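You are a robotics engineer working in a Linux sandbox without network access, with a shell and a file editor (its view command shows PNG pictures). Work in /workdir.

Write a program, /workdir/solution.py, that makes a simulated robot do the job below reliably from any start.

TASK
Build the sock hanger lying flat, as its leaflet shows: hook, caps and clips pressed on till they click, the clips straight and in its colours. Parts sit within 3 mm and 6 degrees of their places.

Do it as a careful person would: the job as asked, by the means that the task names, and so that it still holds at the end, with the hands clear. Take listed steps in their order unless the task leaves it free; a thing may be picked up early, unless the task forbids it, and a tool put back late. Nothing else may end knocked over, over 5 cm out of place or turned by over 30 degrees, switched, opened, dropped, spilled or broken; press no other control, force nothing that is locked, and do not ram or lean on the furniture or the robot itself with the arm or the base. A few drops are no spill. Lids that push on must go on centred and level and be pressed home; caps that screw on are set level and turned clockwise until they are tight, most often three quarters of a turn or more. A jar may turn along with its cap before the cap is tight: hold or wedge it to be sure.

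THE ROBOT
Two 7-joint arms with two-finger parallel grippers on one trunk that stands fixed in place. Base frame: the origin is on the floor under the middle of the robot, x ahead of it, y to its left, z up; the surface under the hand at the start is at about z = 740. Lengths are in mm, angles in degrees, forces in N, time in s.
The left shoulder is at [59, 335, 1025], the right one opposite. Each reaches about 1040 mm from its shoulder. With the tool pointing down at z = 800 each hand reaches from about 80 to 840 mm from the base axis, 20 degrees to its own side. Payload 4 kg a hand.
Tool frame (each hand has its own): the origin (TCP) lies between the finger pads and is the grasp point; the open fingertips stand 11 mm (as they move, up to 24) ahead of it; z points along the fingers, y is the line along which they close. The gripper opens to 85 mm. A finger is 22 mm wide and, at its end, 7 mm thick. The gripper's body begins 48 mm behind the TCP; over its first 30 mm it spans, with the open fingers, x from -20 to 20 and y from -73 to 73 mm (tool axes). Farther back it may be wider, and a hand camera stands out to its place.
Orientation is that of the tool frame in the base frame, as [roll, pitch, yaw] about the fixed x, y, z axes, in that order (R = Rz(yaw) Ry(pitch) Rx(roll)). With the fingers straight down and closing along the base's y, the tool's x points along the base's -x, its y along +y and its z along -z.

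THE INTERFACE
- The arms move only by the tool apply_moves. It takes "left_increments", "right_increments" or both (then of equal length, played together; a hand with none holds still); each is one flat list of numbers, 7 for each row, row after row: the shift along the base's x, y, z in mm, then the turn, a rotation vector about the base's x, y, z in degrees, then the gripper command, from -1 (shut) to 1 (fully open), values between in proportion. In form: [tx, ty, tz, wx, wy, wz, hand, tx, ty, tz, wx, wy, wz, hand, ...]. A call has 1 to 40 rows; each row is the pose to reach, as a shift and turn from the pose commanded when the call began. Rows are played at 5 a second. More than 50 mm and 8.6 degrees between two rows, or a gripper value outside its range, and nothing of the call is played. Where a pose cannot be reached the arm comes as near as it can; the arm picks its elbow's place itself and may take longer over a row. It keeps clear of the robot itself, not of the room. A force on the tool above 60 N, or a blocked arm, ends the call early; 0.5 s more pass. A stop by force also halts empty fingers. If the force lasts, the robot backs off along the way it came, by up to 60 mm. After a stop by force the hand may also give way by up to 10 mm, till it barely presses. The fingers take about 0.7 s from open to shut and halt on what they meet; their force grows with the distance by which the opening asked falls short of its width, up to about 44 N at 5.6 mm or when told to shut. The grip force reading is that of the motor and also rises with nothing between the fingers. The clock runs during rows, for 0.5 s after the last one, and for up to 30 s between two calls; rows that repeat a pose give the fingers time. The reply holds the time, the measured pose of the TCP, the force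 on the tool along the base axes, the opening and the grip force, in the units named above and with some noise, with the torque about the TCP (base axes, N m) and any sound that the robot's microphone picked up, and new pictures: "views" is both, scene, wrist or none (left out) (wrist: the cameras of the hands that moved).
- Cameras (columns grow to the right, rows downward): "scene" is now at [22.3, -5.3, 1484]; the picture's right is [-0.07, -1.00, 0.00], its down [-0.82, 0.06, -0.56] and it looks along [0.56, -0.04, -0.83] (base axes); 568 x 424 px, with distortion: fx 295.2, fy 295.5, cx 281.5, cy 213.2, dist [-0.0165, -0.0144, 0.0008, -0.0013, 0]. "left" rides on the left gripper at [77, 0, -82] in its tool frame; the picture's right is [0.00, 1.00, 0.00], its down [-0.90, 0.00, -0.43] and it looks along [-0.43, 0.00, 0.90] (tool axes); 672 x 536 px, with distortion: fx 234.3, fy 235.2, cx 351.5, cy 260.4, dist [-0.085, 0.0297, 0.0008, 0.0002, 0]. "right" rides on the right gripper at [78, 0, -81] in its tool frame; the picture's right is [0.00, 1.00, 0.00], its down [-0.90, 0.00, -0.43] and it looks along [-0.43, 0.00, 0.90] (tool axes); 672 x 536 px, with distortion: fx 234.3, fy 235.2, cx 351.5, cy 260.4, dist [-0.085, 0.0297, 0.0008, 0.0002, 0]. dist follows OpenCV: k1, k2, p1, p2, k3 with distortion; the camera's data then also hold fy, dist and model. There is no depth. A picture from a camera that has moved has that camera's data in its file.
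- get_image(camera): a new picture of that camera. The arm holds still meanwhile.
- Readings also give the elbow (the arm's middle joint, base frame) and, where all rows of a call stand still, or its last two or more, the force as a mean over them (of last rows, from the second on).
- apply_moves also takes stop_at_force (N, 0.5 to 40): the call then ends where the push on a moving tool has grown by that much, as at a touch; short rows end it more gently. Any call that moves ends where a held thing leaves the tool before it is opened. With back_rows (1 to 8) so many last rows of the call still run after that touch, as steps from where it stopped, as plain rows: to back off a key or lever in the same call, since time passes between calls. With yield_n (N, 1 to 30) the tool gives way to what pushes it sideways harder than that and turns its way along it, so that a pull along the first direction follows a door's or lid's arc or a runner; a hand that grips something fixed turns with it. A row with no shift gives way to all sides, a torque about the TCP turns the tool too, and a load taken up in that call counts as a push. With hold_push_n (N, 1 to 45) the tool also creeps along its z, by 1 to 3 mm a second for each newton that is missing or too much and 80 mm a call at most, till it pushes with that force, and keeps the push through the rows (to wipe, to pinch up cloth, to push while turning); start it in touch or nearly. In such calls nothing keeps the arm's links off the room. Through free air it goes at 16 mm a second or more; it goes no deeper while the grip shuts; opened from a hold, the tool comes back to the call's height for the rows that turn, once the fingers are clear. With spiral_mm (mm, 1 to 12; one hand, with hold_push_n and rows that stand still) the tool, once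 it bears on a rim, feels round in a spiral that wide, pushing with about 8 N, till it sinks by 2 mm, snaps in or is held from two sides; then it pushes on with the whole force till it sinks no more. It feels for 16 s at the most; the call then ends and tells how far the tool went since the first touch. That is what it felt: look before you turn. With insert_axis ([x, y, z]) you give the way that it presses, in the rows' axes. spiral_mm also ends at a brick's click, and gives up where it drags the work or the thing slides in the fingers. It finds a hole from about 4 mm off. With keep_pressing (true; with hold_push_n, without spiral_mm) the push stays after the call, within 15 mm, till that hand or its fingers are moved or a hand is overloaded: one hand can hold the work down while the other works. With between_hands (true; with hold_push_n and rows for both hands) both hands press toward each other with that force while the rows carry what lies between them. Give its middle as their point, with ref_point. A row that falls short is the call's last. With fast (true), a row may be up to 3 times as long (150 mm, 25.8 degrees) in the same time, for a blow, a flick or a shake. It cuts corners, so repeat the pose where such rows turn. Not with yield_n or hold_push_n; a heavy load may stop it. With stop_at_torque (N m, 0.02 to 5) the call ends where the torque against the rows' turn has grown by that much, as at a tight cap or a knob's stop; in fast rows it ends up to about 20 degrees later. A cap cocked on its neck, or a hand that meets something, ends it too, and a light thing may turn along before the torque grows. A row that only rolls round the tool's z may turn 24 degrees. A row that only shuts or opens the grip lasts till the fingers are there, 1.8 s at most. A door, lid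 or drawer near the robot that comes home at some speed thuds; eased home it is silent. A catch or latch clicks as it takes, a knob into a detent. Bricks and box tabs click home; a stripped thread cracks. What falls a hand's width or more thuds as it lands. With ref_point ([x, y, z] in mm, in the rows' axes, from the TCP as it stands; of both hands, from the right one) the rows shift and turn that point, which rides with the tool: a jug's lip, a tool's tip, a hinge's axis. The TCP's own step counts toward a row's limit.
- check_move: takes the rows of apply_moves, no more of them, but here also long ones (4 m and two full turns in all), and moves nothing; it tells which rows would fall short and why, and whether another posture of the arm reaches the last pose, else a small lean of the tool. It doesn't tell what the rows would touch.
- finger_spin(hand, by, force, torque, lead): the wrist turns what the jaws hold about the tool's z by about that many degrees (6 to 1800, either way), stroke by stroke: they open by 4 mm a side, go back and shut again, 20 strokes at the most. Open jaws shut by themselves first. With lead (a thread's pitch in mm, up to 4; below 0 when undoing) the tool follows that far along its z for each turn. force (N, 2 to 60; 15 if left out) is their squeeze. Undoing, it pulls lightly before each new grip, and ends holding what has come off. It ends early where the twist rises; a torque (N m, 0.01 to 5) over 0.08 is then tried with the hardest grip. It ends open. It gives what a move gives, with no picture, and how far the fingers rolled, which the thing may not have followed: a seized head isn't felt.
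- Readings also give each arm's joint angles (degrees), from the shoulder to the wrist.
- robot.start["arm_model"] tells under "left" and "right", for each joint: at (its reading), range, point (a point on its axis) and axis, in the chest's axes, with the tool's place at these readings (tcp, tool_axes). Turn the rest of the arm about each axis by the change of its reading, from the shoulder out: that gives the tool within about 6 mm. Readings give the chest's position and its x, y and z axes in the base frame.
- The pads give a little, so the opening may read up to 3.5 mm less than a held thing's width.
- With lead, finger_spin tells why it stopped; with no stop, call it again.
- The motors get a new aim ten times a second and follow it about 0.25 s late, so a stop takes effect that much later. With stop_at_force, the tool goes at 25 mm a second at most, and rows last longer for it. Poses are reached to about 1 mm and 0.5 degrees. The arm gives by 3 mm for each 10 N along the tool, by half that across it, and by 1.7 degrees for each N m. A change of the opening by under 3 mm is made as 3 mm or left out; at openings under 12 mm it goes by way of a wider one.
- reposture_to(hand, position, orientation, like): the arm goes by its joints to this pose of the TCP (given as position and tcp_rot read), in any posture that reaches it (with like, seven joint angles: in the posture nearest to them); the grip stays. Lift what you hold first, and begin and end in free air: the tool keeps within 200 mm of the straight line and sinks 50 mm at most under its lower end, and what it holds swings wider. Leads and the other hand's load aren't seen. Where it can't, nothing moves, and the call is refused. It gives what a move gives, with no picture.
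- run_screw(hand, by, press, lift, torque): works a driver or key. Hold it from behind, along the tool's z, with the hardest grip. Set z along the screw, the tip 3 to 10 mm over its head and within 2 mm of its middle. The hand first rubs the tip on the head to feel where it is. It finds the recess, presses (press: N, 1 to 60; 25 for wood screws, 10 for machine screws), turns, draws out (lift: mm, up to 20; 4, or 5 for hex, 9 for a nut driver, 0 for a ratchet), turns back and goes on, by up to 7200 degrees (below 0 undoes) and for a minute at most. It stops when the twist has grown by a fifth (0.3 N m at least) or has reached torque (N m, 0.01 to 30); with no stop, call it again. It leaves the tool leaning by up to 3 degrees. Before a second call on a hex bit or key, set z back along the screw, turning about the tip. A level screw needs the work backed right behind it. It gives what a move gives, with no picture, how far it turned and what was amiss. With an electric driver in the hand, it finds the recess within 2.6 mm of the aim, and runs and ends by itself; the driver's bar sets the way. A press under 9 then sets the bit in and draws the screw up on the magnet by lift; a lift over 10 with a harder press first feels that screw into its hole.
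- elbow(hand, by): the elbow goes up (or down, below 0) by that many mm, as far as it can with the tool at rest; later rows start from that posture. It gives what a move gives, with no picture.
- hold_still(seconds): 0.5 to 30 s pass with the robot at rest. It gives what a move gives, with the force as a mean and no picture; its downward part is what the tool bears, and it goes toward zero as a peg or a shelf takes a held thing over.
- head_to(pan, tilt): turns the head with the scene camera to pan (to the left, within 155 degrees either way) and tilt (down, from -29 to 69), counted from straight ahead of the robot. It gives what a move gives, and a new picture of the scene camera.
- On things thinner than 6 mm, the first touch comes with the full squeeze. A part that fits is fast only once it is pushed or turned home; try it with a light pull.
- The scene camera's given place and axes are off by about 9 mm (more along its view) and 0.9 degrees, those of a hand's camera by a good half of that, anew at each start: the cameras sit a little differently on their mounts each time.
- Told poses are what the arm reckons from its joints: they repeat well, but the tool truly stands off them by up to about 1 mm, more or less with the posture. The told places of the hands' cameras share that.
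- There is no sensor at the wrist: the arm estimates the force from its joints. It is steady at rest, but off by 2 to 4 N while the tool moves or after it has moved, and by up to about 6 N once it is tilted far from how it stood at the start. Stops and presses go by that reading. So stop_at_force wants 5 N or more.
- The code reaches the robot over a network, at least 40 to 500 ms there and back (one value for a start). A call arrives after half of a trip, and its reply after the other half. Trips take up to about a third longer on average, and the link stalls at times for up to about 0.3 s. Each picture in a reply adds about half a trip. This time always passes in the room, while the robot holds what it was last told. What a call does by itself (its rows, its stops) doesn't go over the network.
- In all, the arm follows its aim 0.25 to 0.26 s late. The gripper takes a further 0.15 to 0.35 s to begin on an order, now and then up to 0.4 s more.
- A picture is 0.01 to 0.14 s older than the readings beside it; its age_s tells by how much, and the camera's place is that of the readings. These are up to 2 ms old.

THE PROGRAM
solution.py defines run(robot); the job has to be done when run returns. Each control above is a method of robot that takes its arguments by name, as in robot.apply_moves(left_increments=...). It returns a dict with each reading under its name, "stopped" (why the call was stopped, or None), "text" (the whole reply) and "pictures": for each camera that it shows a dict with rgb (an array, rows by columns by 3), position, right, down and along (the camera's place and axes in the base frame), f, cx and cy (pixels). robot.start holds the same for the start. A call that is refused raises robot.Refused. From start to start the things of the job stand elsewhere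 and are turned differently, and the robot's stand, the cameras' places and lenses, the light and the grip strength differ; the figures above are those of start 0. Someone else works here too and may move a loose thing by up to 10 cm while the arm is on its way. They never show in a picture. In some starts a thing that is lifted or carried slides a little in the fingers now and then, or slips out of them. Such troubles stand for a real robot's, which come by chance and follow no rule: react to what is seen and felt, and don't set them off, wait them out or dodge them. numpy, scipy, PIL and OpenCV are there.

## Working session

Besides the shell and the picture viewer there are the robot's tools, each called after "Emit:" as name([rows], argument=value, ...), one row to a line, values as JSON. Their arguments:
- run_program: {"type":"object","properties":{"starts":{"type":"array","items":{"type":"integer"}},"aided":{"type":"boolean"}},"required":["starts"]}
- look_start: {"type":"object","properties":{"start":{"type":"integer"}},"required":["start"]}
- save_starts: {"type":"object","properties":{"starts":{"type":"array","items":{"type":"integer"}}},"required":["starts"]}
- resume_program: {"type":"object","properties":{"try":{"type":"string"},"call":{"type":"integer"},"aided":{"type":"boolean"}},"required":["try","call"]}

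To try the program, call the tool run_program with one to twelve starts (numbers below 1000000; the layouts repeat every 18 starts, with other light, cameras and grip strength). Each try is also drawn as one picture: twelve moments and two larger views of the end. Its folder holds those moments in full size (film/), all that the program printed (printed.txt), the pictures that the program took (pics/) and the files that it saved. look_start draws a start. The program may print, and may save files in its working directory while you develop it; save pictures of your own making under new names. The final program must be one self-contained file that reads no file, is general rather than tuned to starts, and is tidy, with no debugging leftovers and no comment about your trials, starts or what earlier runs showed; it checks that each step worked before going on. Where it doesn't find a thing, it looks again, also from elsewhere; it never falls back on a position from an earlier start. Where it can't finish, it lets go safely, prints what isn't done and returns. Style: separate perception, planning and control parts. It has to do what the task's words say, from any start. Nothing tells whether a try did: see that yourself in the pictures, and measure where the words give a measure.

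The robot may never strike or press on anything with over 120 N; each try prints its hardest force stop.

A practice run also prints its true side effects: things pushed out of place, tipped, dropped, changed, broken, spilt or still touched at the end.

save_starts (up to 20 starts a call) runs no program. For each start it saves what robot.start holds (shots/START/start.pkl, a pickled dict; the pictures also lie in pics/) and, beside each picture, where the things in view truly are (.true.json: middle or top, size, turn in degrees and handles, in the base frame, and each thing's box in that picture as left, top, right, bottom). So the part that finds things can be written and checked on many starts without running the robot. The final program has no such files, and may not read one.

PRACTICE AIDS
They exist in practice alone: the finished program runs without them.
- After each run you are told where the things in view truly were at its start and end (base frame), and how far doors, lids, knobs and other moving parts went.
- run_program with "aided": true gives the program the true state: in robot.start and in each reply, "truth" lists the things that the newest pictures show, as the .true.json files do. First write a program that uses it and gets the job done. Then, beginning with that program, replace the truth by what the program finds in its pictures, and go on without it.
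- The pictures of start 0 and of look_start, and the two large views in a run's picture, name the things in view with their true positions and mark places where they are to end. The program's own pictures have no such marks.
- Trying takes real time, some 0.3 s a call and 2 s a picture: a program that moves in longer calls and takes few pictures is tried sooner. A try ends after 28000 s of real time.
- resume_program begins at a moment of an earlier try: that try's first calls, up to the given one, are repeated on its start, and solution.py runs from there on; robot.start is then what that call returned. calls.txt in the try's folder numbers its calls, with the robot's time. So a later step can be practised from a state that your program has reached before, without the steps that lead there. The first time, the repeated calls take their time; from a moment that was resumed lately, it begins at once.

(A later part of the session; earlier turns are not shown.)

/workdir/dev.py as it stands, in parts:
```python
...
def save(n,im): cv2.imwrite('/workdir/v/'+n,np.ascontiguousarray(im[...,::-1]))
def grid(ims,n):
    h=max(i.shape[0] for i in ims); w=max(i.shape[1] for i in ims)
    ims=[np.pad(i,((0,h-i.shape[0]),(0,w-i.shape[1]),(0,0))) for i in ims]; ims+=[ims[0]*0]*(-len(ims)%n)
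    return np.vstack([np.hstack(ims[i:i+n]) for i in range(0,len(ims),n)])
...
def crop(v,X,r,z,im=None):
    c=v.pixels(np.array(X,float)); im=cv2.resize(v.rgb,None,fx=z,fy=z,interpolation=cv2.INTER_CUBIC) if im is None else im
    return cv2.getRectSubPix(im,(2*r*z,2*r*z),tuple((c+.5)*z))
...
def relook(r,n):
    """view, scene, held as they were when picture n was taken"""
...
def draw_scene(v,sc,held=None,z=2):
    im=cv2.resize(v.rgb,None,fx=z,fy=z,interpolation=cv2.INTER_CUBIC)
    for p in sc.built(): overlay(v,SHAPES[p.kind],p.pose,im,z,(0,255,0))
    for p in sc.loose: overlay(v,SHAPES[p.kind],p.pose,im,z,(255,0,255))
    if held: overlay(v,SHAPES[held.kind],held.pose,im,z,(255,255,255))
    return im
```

```bash
cd /workdir && cat dev.py src/26_find.py
```

```text
import pickle,glob,time,sys
for _f in sorted(glob.glob('/workdir/src/*.py')): exec(compile(open(_f).read(),_f,'exec'))
np.set_printoptions(suppress=True,precision=2,linewidth=200)
def data(s): return pickle.load(open(f'/workdir/data/{s}.pkl','rb'))
def save(n,im): cv2.imwrite('/workdir/v/'+n,np.ascontiguousarray(im[...,::-1]))
def grid(ims,n):
    h=max(i.shape[0] for i in ims); w=max(i.shape[1] for i in ims)
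    ims=[np.pad(i,((0,h-i.shape[0]),(0,w-i.shape[1]),(0,0))) for i in ims]; ims+=[ims[0]*0]*(-len(ims)%n)
    return np.vstack([np.hstack(ims[i:i+n]) for i in range(0,len(ims),n)])
def label(im,t,y=14): return cv2.putText(np.ascontiguousarray(im),str(t),(2,y),0,.45,(0,255,0),1)
def nominal(D):
    F=np.array([t for t in D['things'] if 'frame' in t['name']][0]['centre'])
    fx,y0=515+50*round((F[0]-515)/50),-15+50*round((F[1]+15)/50)
    if abs(F[0]-548)<2: fx=615
    return fx-65,y0
def true_pose(t):
    k=t['name'].split()[-1]; c=(np.min(HULLS[k],0)+np.max(HULLS[k],0))/2
    return shift(*t['centre'])@turn(z=t['yaw']+90)@shift(*-c)
def cast_of(D,side):
    bx,y0=nominal(D); X,Y=np.meshgrid(np.arange(-150,150,5)+bx,np.arange(-420,420,5)+y0); B=np.stack([X,Y,X*0+749],-1)
    p=[p for p in D['pics'] if p['side']==side and p['tag']=='cal'][1]; v=View(p,Camera(),p['tool'],p['width']); uv=v.pixels(B)
    l=sample(v.logs,uv)[sample(v.clear,uv)>0]; return np.median(l-l[:,1:2],0)-WOOD_TINT
def overlay(v,shape,pose,im=None,z=1,col=(0,255,0),colour=None):
    if im is None: im=cv2.resize(v.rgb,None,fx=z,fy=z,interpolation=cv2.INTER_CUBIC)
    px,n,_=v.outline(shape,inverse(v.pose)@pose)
    for q in (px+.5)*z-.5:
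        x,y=np.round(q).astype(int)
        if 0<=x<im.shape[1] and 0<=y<im.shape[0]: im[y,x]=col
    return im
CAL=pickle.load(open('/workdir/data/cal.pkl','rb'))
def views_of(s,D=None):
    D=D or data(s); cams={side:Camera(CAL[s,side][0],CAL[s,side][1],True) for side in SIDES}; out=[]
    for p in D['pics']:
        v=View(p,cams[p['side']],p['tool'],p['width']); v.tag=p['tag'] if isinstance(p['tag'],str) else 'part'; v.side=p['side']; v.truth=p['truth']
        v.target=None if isinstance(p['tag'],str) else p['tag'][1]; out.append(v)
    return D,out
def crop(v,X,r,z,im=None):
    c=v.pixels(np.array(X,float)); im=cv2.resize(v.rgb,None,fx=z,fy=z,interpolation=cv2.INTER_CUBIC) if im is None else im
    return cv2.getRectSubPix(im,(2*r*z,2*r*z),tuple((c+.5)*z))
LAY=pickle.load(open('/workdir/data/lay.pkl','rb'))
def hidden_of(s,v): return grown(v.mask(SHAPES['frame'],CAL[s,v.side][2])|v.mask(LEAFLET_STAND,LAY[s][2]),6)
import json
from PIL import Image
def run_dir(r): return sorted(glob.glob(f'/workdir/runs/*{r}*'))[-1]
_L={}
def looks(r):
    d=run_dir(r)
    if d not in _L: _L[d]=pickle.load(open(d+'/looks.pkl','rb'))
    return _L[d]['looks']
def relook(r,n):
    """view, scene, held as they were when picture n was taken"""
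    d=run_dir(r); L=[l for l in looks(r) if l['n']==n][0]
    fs=sorted((f for f in glob.glob(d+'/pics/*.png') if not f.split('/')[-1].startswith('000')),key=lambda f:int(f.split('/')[-1].split('_')[0]))
    f=fs[len(fs)-len(looks(r))+[l['n'] for l in looks(r)].index(n)][:-4]; p=json.load(open(f+'.json')); p['rgb']=np.array(Image.open(f+'.png').convert('RGB'))
    v=View(p,Camera(L['mount'],L['cast'],L['calibrated']),L['tool'],L['width']); v.truth=L['truth']; v.number=n; S=L['scene']; sc=None
    if S:
        sc=Scene(S['board'],S['rim'],S['frame']); sc.leaflet=S['leaflet']
        sc.loose=[sc.frame if q[0]=='frame' else Part(*q) for q in S['loose']]
        if S['slots']:
            cs=[c for c,_ in S['slots']]; sc.steps=building_steps(cs[-12:-6],cs[-6:])
            for s,(c,fl) in zip(sc.slots,S['slots']): s.filled=fl
        if S['bar'] is not None: sc.bar=Part('bar','teal',S['bar'])
    return v,sc,L['held'] and Part(*L['held'])
def draw_scene(v,sc,held=None,z=2):
    im=cv2.resize(v.rgb,None,fx=z,fy=z,interpolation=cv2.INTER_CUBIC)
    for p in sc.built(): overlay(v,SHAPES[p.kind],p.pose,im,z,(0,255,0))
    for p in sc.loose: overlay(v,SHAPES[p.kind],p.pose,im,z,(255,0,255))
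    if held: overlay(v,SHAPES[held.kind],held.pose,im,z,(255,255,255))
    return im


# ======================================================================================
# Perception: the parts
# ======================================================================================

class Relief:
    """The height of the table, the board and some parts, on a 1 mm grid."""
    CORNER, SIZE = np.array([100, -900]), (1000, 1800)

    def __init__(self, board, rim, parts=()):
        self.board, self.rim = board, rim
        self.heights = np.full(self.SIZE, board[2, 3] - BOARD_THICKNESS, np.float32)
        solids = [apply(board, box(-BOARD_DEPTH / 2, BOARD_DEPTH / 2, -BOARD_WIDTH / 2, BOARD_WIDTH / 2, 0, 0)[0])]
        solids += [apply(part.pose, solid) for part in parts for solid in SHAPES[part.kind]]
        for solid in sorted(solids, key=lambda solid: solid[:, 2].max()):
            corners = np.round((solid[:, :2] - self.CORNER)[:, ::-1] * 16).astype(np.int32)
            cv2.fillConvexPoly(self.heights, cv2.convexHull(corners), float(solid[:, 2].max()), cv2.LINE_8, 4)

    def look_up(self, grid, points):
        index = np.clip(np.round(points[..., :2] - self.CORNER).astype(int), 0, np.array(self.SIZE) - 1)
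        return grid[index[..., 0], index[..., 1]]

    def at(self, points):
        return self.look_up(self.heights, points)

    @cached_property
    def spaces(self):
        level = self.board[2, 3]
        bare = (np.abs(self.heights - level) < 0.01) | (np.abs(self.heights - level + BOARD_THICKNESS) < 0.01)
        return cv2.distanceTransform(np.uint8(bare), cv2.DIST_L2, 3)

    def space(self, points):
        """The level distance to the nearest part."""
        return self.look_up(self.spaces, points)

    def on_board(self, points, margin=0.0):
        x, y, _ = np.moveaxis(np.abs(apply(inverse(self.board), points)), -1, 0)
        return (x < BOARD_DEPTH / 2 - margin) & (y < BOARD_WIDTH / 2 - margin)

    def bears(self, part):
        """Whether a part lies wholly over the board."""
        return bool(self.on_board(apply(part.pose, HULLS[part.kind])).all())

    def on_table(self, points):
        x, y, _ = np.moveaxis(apply(inverse(self.board), points), -1, 0)
        return (-self.rim < x + BOARD_DEPTH / 2) & (x < BOARD_DEPTH / 2 + 200) & (abs(y) < TABLE_WIDTH / 2 - 25)

    def settle(self, kind, rest, x, y, yaw):
        """The pose in which a part comes to lie lowest with its middle over x, y."""
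        pose = lying(kind, rest, x, y, yaw, 0.0)
        middle, points = apply(pose, MIDDLES[kind]), apply(pose, CLOUDS[kind])
        under = self.at(points)
        if np.ptp(under) == 0:
            return shift(z=under[0]) @ pose
        slopes = np.linspace(-0.45, 0.45, 31)
        slopes = np.array(list(itertools.product(slopes, slopes)), np.float32)
        bearing = points[:, 2] < points[:, 2].min() + 11
        arms = np.float32(apply(turn(z=-yaw), points - middle)[bearing, :2])
        lifts = (np.float32(under - points[:, 2])[bearing] - slopes @ arms.T).max(1)
        best = np.argmin(lifts + np.linalg.norm(slopes, axis=1))
        tilt = apply(turn(z=yaw), np.degrees(np.arctan([slopes[best, 1], -slopes[best, 0], 0])))
        return shift(z=lifts[best]) @ turned_about(pose, middle, tilt)


def telling(view, relief, colour, hidden):
    """The pixels at which a colour would show. Grey does so only against the board."""
    clear = (view.clear > 0) & ~hidden
    if colour == 'grey':
        clear &= view.remembered('board', lambda: grown(view.mask(BOARD, relief.board), -3))
    return clear


def refit(view, relief, part, reaches, hidden):
    """The part as it lies according to this view, scored by its outline and its colour."""
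    colour, pose, found = part.colour, part.pose, 0.0
    for reach in reaches:
        pivot = shift(*apply(pose, MIDDLES[part.kind]))
        spin = 0 if part.kind == 'cap' and part.rest != 1 else 15
        pose, found = fit([(view, SHAPES[part.kind], colour, hidden)], pose, pivot, [8, 8, 0, 0, 0, spin], [reach])
        if reach > 2:
            part = replace(part, pose=pose)
            pose = relief.settle(part.kind, part.rest, *part.middle[:2], part.yaw)
    inside = view.mask(SHAPES[part.kind], pose)
    if (inside & (view.clear > 0) & ~hidden).sum() < 0.3 * inside.sum() + 10:
        return replace(part, pose=pose, score=0.0)
    if colour == 'black':
        return replace(part, pose=pose, score=found)
    clear = telling(view, relief, colour, hidden)
    filled, spilt = (view.matte(colour)[area & clear] for area in (inside, grown(inside, 6) & ~inside))
    return replace(part, pose=pose, score=(found + (filled.sum() + 16) / (len(filled) + 20)) / 2
                   - spilt.sum() / (len(spilt) + 20))


def best_fit(view, relief, guesses, hidden):
    """The one of several guesses at a part that matches the view best."""
    guesses = sorted((refit(view, relief, guess, [8, 5], hidden) for guess in guesses), key=lambda part: -part.score)
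    guesses = [refit(view, relief, guess, [3, 2, 2], hidden) for guess in guesses[:4]]
    return max(guesses, key=lambda part: part.score + (0.04 if part.rest == 0 else 0))


def patches(mask, least):
    """The pixels of each patch in a mask."""
    count, labels, stats, _ = cv2.connectedComponentsWithStats(mask.astype(np.uint8))
    return [np.argwhere(labels == i)[:, ::-1] for i in range(1, count) if stats[i, cv2.CC_STAT_AREA] >= least]


def seems_upside_down(view, part, hidden):
    """Whether a part that was fitted upside down really lies so."""
    def light(x, y):
        return sample(view.logs.max(2), view.pixels(apply(part.pose, np.stack(np.broadcast_arrays(x, y, 0), -1))))

    if part.kind == 'cap':  # its hole is darker than its rim
        points = np.outer([2.2, 3.0, 5.0, 6.0], np.exp(1j * np.radians(np.arange(0, 360, 15))))
        circles = light(points.real, points.imag)
        return np.median(circles[2:].mean(0) - circles[:2].min(0)) > 0.45
    if part.kind == 'clip':  # its stem lies in the shade of its wings
        along = np.linspace(-38, -29, 7)
        stem, *wings = light(along, np.outer([0, 1, -1], np.interp(along, (-44, -13), (4.7, 7.35)))).mean(1)
        return min(wings) - stem > 0.25
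    target = view, SHAPES['link'], 'grey', hidden  # a link's eyes are then raised, so they seem farther apart
    return fit([target], part.pose, shift(*part.middle), [3, 3, 10, 0, 0, 3], [5, 5, 3, 2])[0][2, 3] > part.pose[2, 3] - 1


def which_way_up(view, relief, part, hidden):
    """Settles whether a part that lies flat is upright or upside down, which its outline hardly tells."""
    last = len(RESTS[part.kind]) - 1
    if part.kind in ('bar', 'hook') or 0 < part.rest < last:
        return part

    def fitted(rest):
        guess = replace(part, pose=relief.settle(part.kind, rest, *part.middle[:2], part.yaw), rest=rest)
        return part if rest == part.rest else refit(view, relief, guess, [5, 3, 2], hidden)

    flipped = fitted(last)
    return flipped if seems_upside_down(view, flipped, hidden) else fitted(0)


def match_patch(view, relief, kind, colour, evidence, grid, hidden):
    """The part that best explains a patch of colour."""
    guesses, yaws = [], np.arange(0, 360, 3 if kind == 'bar' else 8)
    for rest in range(len(RESTS[kind])):
        flat = lying(kind, rest, 0, 0, 0, 0)
        if rest == 0 or kind == 'hook':
            axis = grid.search(evidence, SHAPES[kind], flat, yaws, 8)[0][2]
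        for yaw in (axis,) if kind == 'hook' or (kind == 'link' and rest != 1) else (axis, axis + 180):
            place = grid.search(evidence, SHAPES[kind], flat, yaw + yaws[:5] - yaws[2], 8)[0]
            guesses.append(Part(kind, colour, relief.settle(kind, rest, *place), rest))
    return which_way_up(view, relief, best_fit(view, relief, guesses, hidden), hidden)


def find_by_colour(view, relief, colour, wanted, hidden):
    """The clips, the hook and the bar, or the links on the board, at the places that are wanted."""
    level, parts = relief.board[2, 3] + 6, []
    clear = telling(view, relief, colour, hidden)
    mask = (view.matte(colour) > 0.5) & clear
    queue = patches(grown(grown(mask, 1), -1), 60)
    while queue:
        pixels = queue.pop()
        points = view.on_level(pixels[::3], level)
        centre, sides, _ = cv2.minAreaRect(np.float32(points[:, :2]))
        centre, length = np.r_[centre, level], max(sides)
        if not 45 < length < 420 or not relief.on_table(centre) or not wanted(points).any():
            continue
        kind = {'teal': 'bar' if length > 150 else 'hook', 'grey': 'link'}.get(colour, 'clip')
        image = -np.float32(clear)
        image[pixels[:, 1], pixels[:, 0]] = 1
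        grid = TopView(centre, [length / 2 + 25] * 2, 4 if kind == 'bar' else 2)
        part = match_patch(view, relief, kind, colour, np.multiply(*grid.lay(view, image)), grid, hidden)
        if part.score > (0.55 if kind == 'link' else 0.35):
            parts.append(part)
            queue += patches((image > 0) & ~grown(view.mask(SHAPES[kind], part.pose), 3), max(60, len(pixels) // 4))
    return parts


def edge_field(image):
    """The doubled direction of the edges as complex numbers, whose length nears 1 for plain edges."""
    slopes = [cv2.Sobel(image, cv2.CV_32F, *order, scale=0.125) for order in ((0, 1), (1, 0))]
    doubled = ((slopes[0] + 1j * slopes[1]) ** 2).sum(2)
    return doubled / (np.abs(doubled) + 0.025 ** 2)


def roundness(edges, step, radii):
    """How well the edges around each point follow circles of these radii."""
    half = int(max(radii) / step) + 2
    offsets = step * (np.arange(-half, half + 1)[:, None] + 1j * np.arange(-half, half + 1))
    kernel = sum(np.exp(-0.5 * ((np.abs(offsets) - radius) / step) ** 2) / radius for radius in radii)
    kernel = kernel * np.exp(2j * np.angle(offsets)) * (offsets != 0) / kernel.sum()
    return sum(cv2.filter2D(np.float32(part(edges)), -1, np.float32(part(kernel))) for part in (np.real, np.imag))


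def plain_edges(view, relief, hidden):
    """A grid under the camera, and on it the edges that no coloured part accounts for."""
    camera = place_of(view.pose)
    height = camera[2] - relief.board[2, 3]
    grid = TopView(camera - (height - 2) * UP, [1.1 * height + 60] * 2, max(1.0, height / 240))
    logs, seen = grid.lay(view, view.logs)
    seen &= grid.lay(view, np.uint8(grown(view.matte('coloured') > 0.5, 4) | hidden))[0] == 0
    seen &= grown(relief.on_table(grid.points - 11 * UP), -4)
    x, y, _ = np.moveaxis(np.abs(apply(inverse(relief.board), grid.points)), -1, 0)
    seen &= np.abs(np.maximum(x - BOARD_DEPTH / 2, y - BOARD_WIDTH / 2)) > 2 + grid.step
    return grid, edge_field(logs) * seen


def find_links(view, relief, wanted, hidden):
    """The grey links. They hardly differ from the table, so there they are found by the run of their edges."""
    links = [link for link in find_by_colour(view, relief, 'grey', wanted, hidden) if relief.bears(link)]
    hidden = hidden | view.silhouette(links)
    grid, edges = plain_edges(view, relief, hidden)
    layers = np.dstack([edges.real, edges.imag, roundness(edges, grid.step, (3.4, 9)),
                        grid.lay(view, view.matte('wood'))[0]]).astype(np.float32)

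    def ahead(image, along, across=0.0):
        return np.roll(image, (round(along / grid.step), round(across / grid.step)), (0, 1))

    best, best_yaw = np.zeros(edges.shape, np.float32), np.zeros(edges.shape)
    for yaw in range(0, 180, 3):
        real, imaginary, eyes, wood = cv2.split(rotated(layers, -yaw))
        lines = -np.cos(np.radians(2 * yaw)) * real - np.sin(np.radians(2 * yaw)) * imaginary
        lines = cv2.dilate(cv2.blur(np.float32(lines), (1, int(90 / grid.step))), np.ones((1, 3)))
        lines -= 0.8 * np.maximum(np.maximum(ahead(lines, 100), ahead(lines, -100)), 0)
        eyes = cv2.dilate(eyes, np.ones((3, 3)))
        scores = (np.minimum(ahead(lines, 0, 6), ahead(lines, 0, -6)) + np.minimum(ahead(eyes, 48), ahead(eyes, -48))
                  - cv2.blur(wood, (3, int(90 / grid.step))))
        scores = rotated(scores, yaw)
        best_yaw[scores > best] = yaw
        best = np.maximum(best, scores)
    best *= wanted(grid.points) & relief.on_table(grid.points)
    while best.max() > 0.65 and len(links) < 2:
        index = np.unravel_index(np.argmax(best), best.shape)
        guess = Part('link', 'grey', relief.settle('link', 0, *grid.points[index][:2], best_yaw[index]))
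        link = best_fit(view, relief, [guess], hidden)
        links += [link] * (not relief.bears(link))
        best[np.linalg.norm(grid.points - grid.points[index], axis=2) < 45] = 0
    return links


def find_caps(view, relief, wanted, hidden):
    """The black caps, as dark spots of their size."""
    grid, edges = plain_edges(view, relief, hidden)
    light = grid.lay(view, view.logs[..., 0])[0]
    size = int(25 / grid.step) | 1
    closed = cv2.morphologyEx(cv2.GaussianBlur(light, (0, 0), 1), cv2.MORPH_CLOSE, np.ones((size, size)))
    dark = cv2.GaussianBlur(closed - light, (0, 0), 4 / grid.step)
    scores = np.minimum(dark, 0.6) + cv2.GaussianBlur(roundness(edges, grid.step, (7.5, 9, 10.5)), (0, 0), 1)
    scores *= wanted(grid.points) & relief.on_table(grid.points)
    caps = []
    for _ in range(6):
        if scores.max() < 0.8:
            break
        index = np.unravel_index(np.argmax(scores), scores.shape)
        x, y, _ = view.on_level(view.pixels(grid.points[index]), relief.at(grid.points[index]) + 6)[0]
        guesses = [Part('cap', 'black', lying('cap', rest, x, y, yaw, relief.at(np.array([x, y]))), rest)
                   for rest, yaw in [(0, 0), (2, 0)] + [(1, yaw) for yaw in range(0, 360, 30)]]
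        cap = which_way_up(view, relief, best_fit(view, relief, guesses, hidden), hidden)
        if cap.score > 0.65 and view.matte('coloured')[view.mask(SHAPES['cap'], cap.pose)].mean() < 0.15:
            caps.append(cap)
        scores[np.linalg.norm(grid.points - grid.points[index], axis=2) < 16] = 0
    return caps
```

```bash
cd /workdir && cat > t_tmp.py <<'E'
from dev import *
ims=[]
for n in (560,570):
    v,sc,held=relook('025_start35',n)
    ims.append(crop(v,[600,-57,756],90,4))
    ims.append(crop(v,[600,-57,756],90,4,draw_scene(v,sc,None,4)))
    print([ (t['name'],t['centre'],t.get('size'),t.get('yaw')) for t in v.truth if 'blue' in t['name']])
save('a.png',grid(ims,2))
E
python3 t_tmp.py
```

```text
[('blue hanger clip', [603.0, -57.0, 756.0], [18.0, 82.0, 14.0], -90.0), ('blue hanger clip', [616.0, 61.0, 756.0], [18.0, 82.0, 14.0], -91.0), ('blue hanger clip', [615.0, 14.0, 756.0], [18.0, 82.0, 14.0], -90.0)]
[('blue hanger clip', [603.0, -57.0, 756.0], [18.0, 82.0, 14.0], -90.0), ('blue hanger clip', [616.0, 61.0, 756.0], [18.0, 82.0, 14.0], -91.0), ('blue hanger clip', [615.0, 14.0, 756.0], [18.0, 82.0, 14.0], -90.0)]
```

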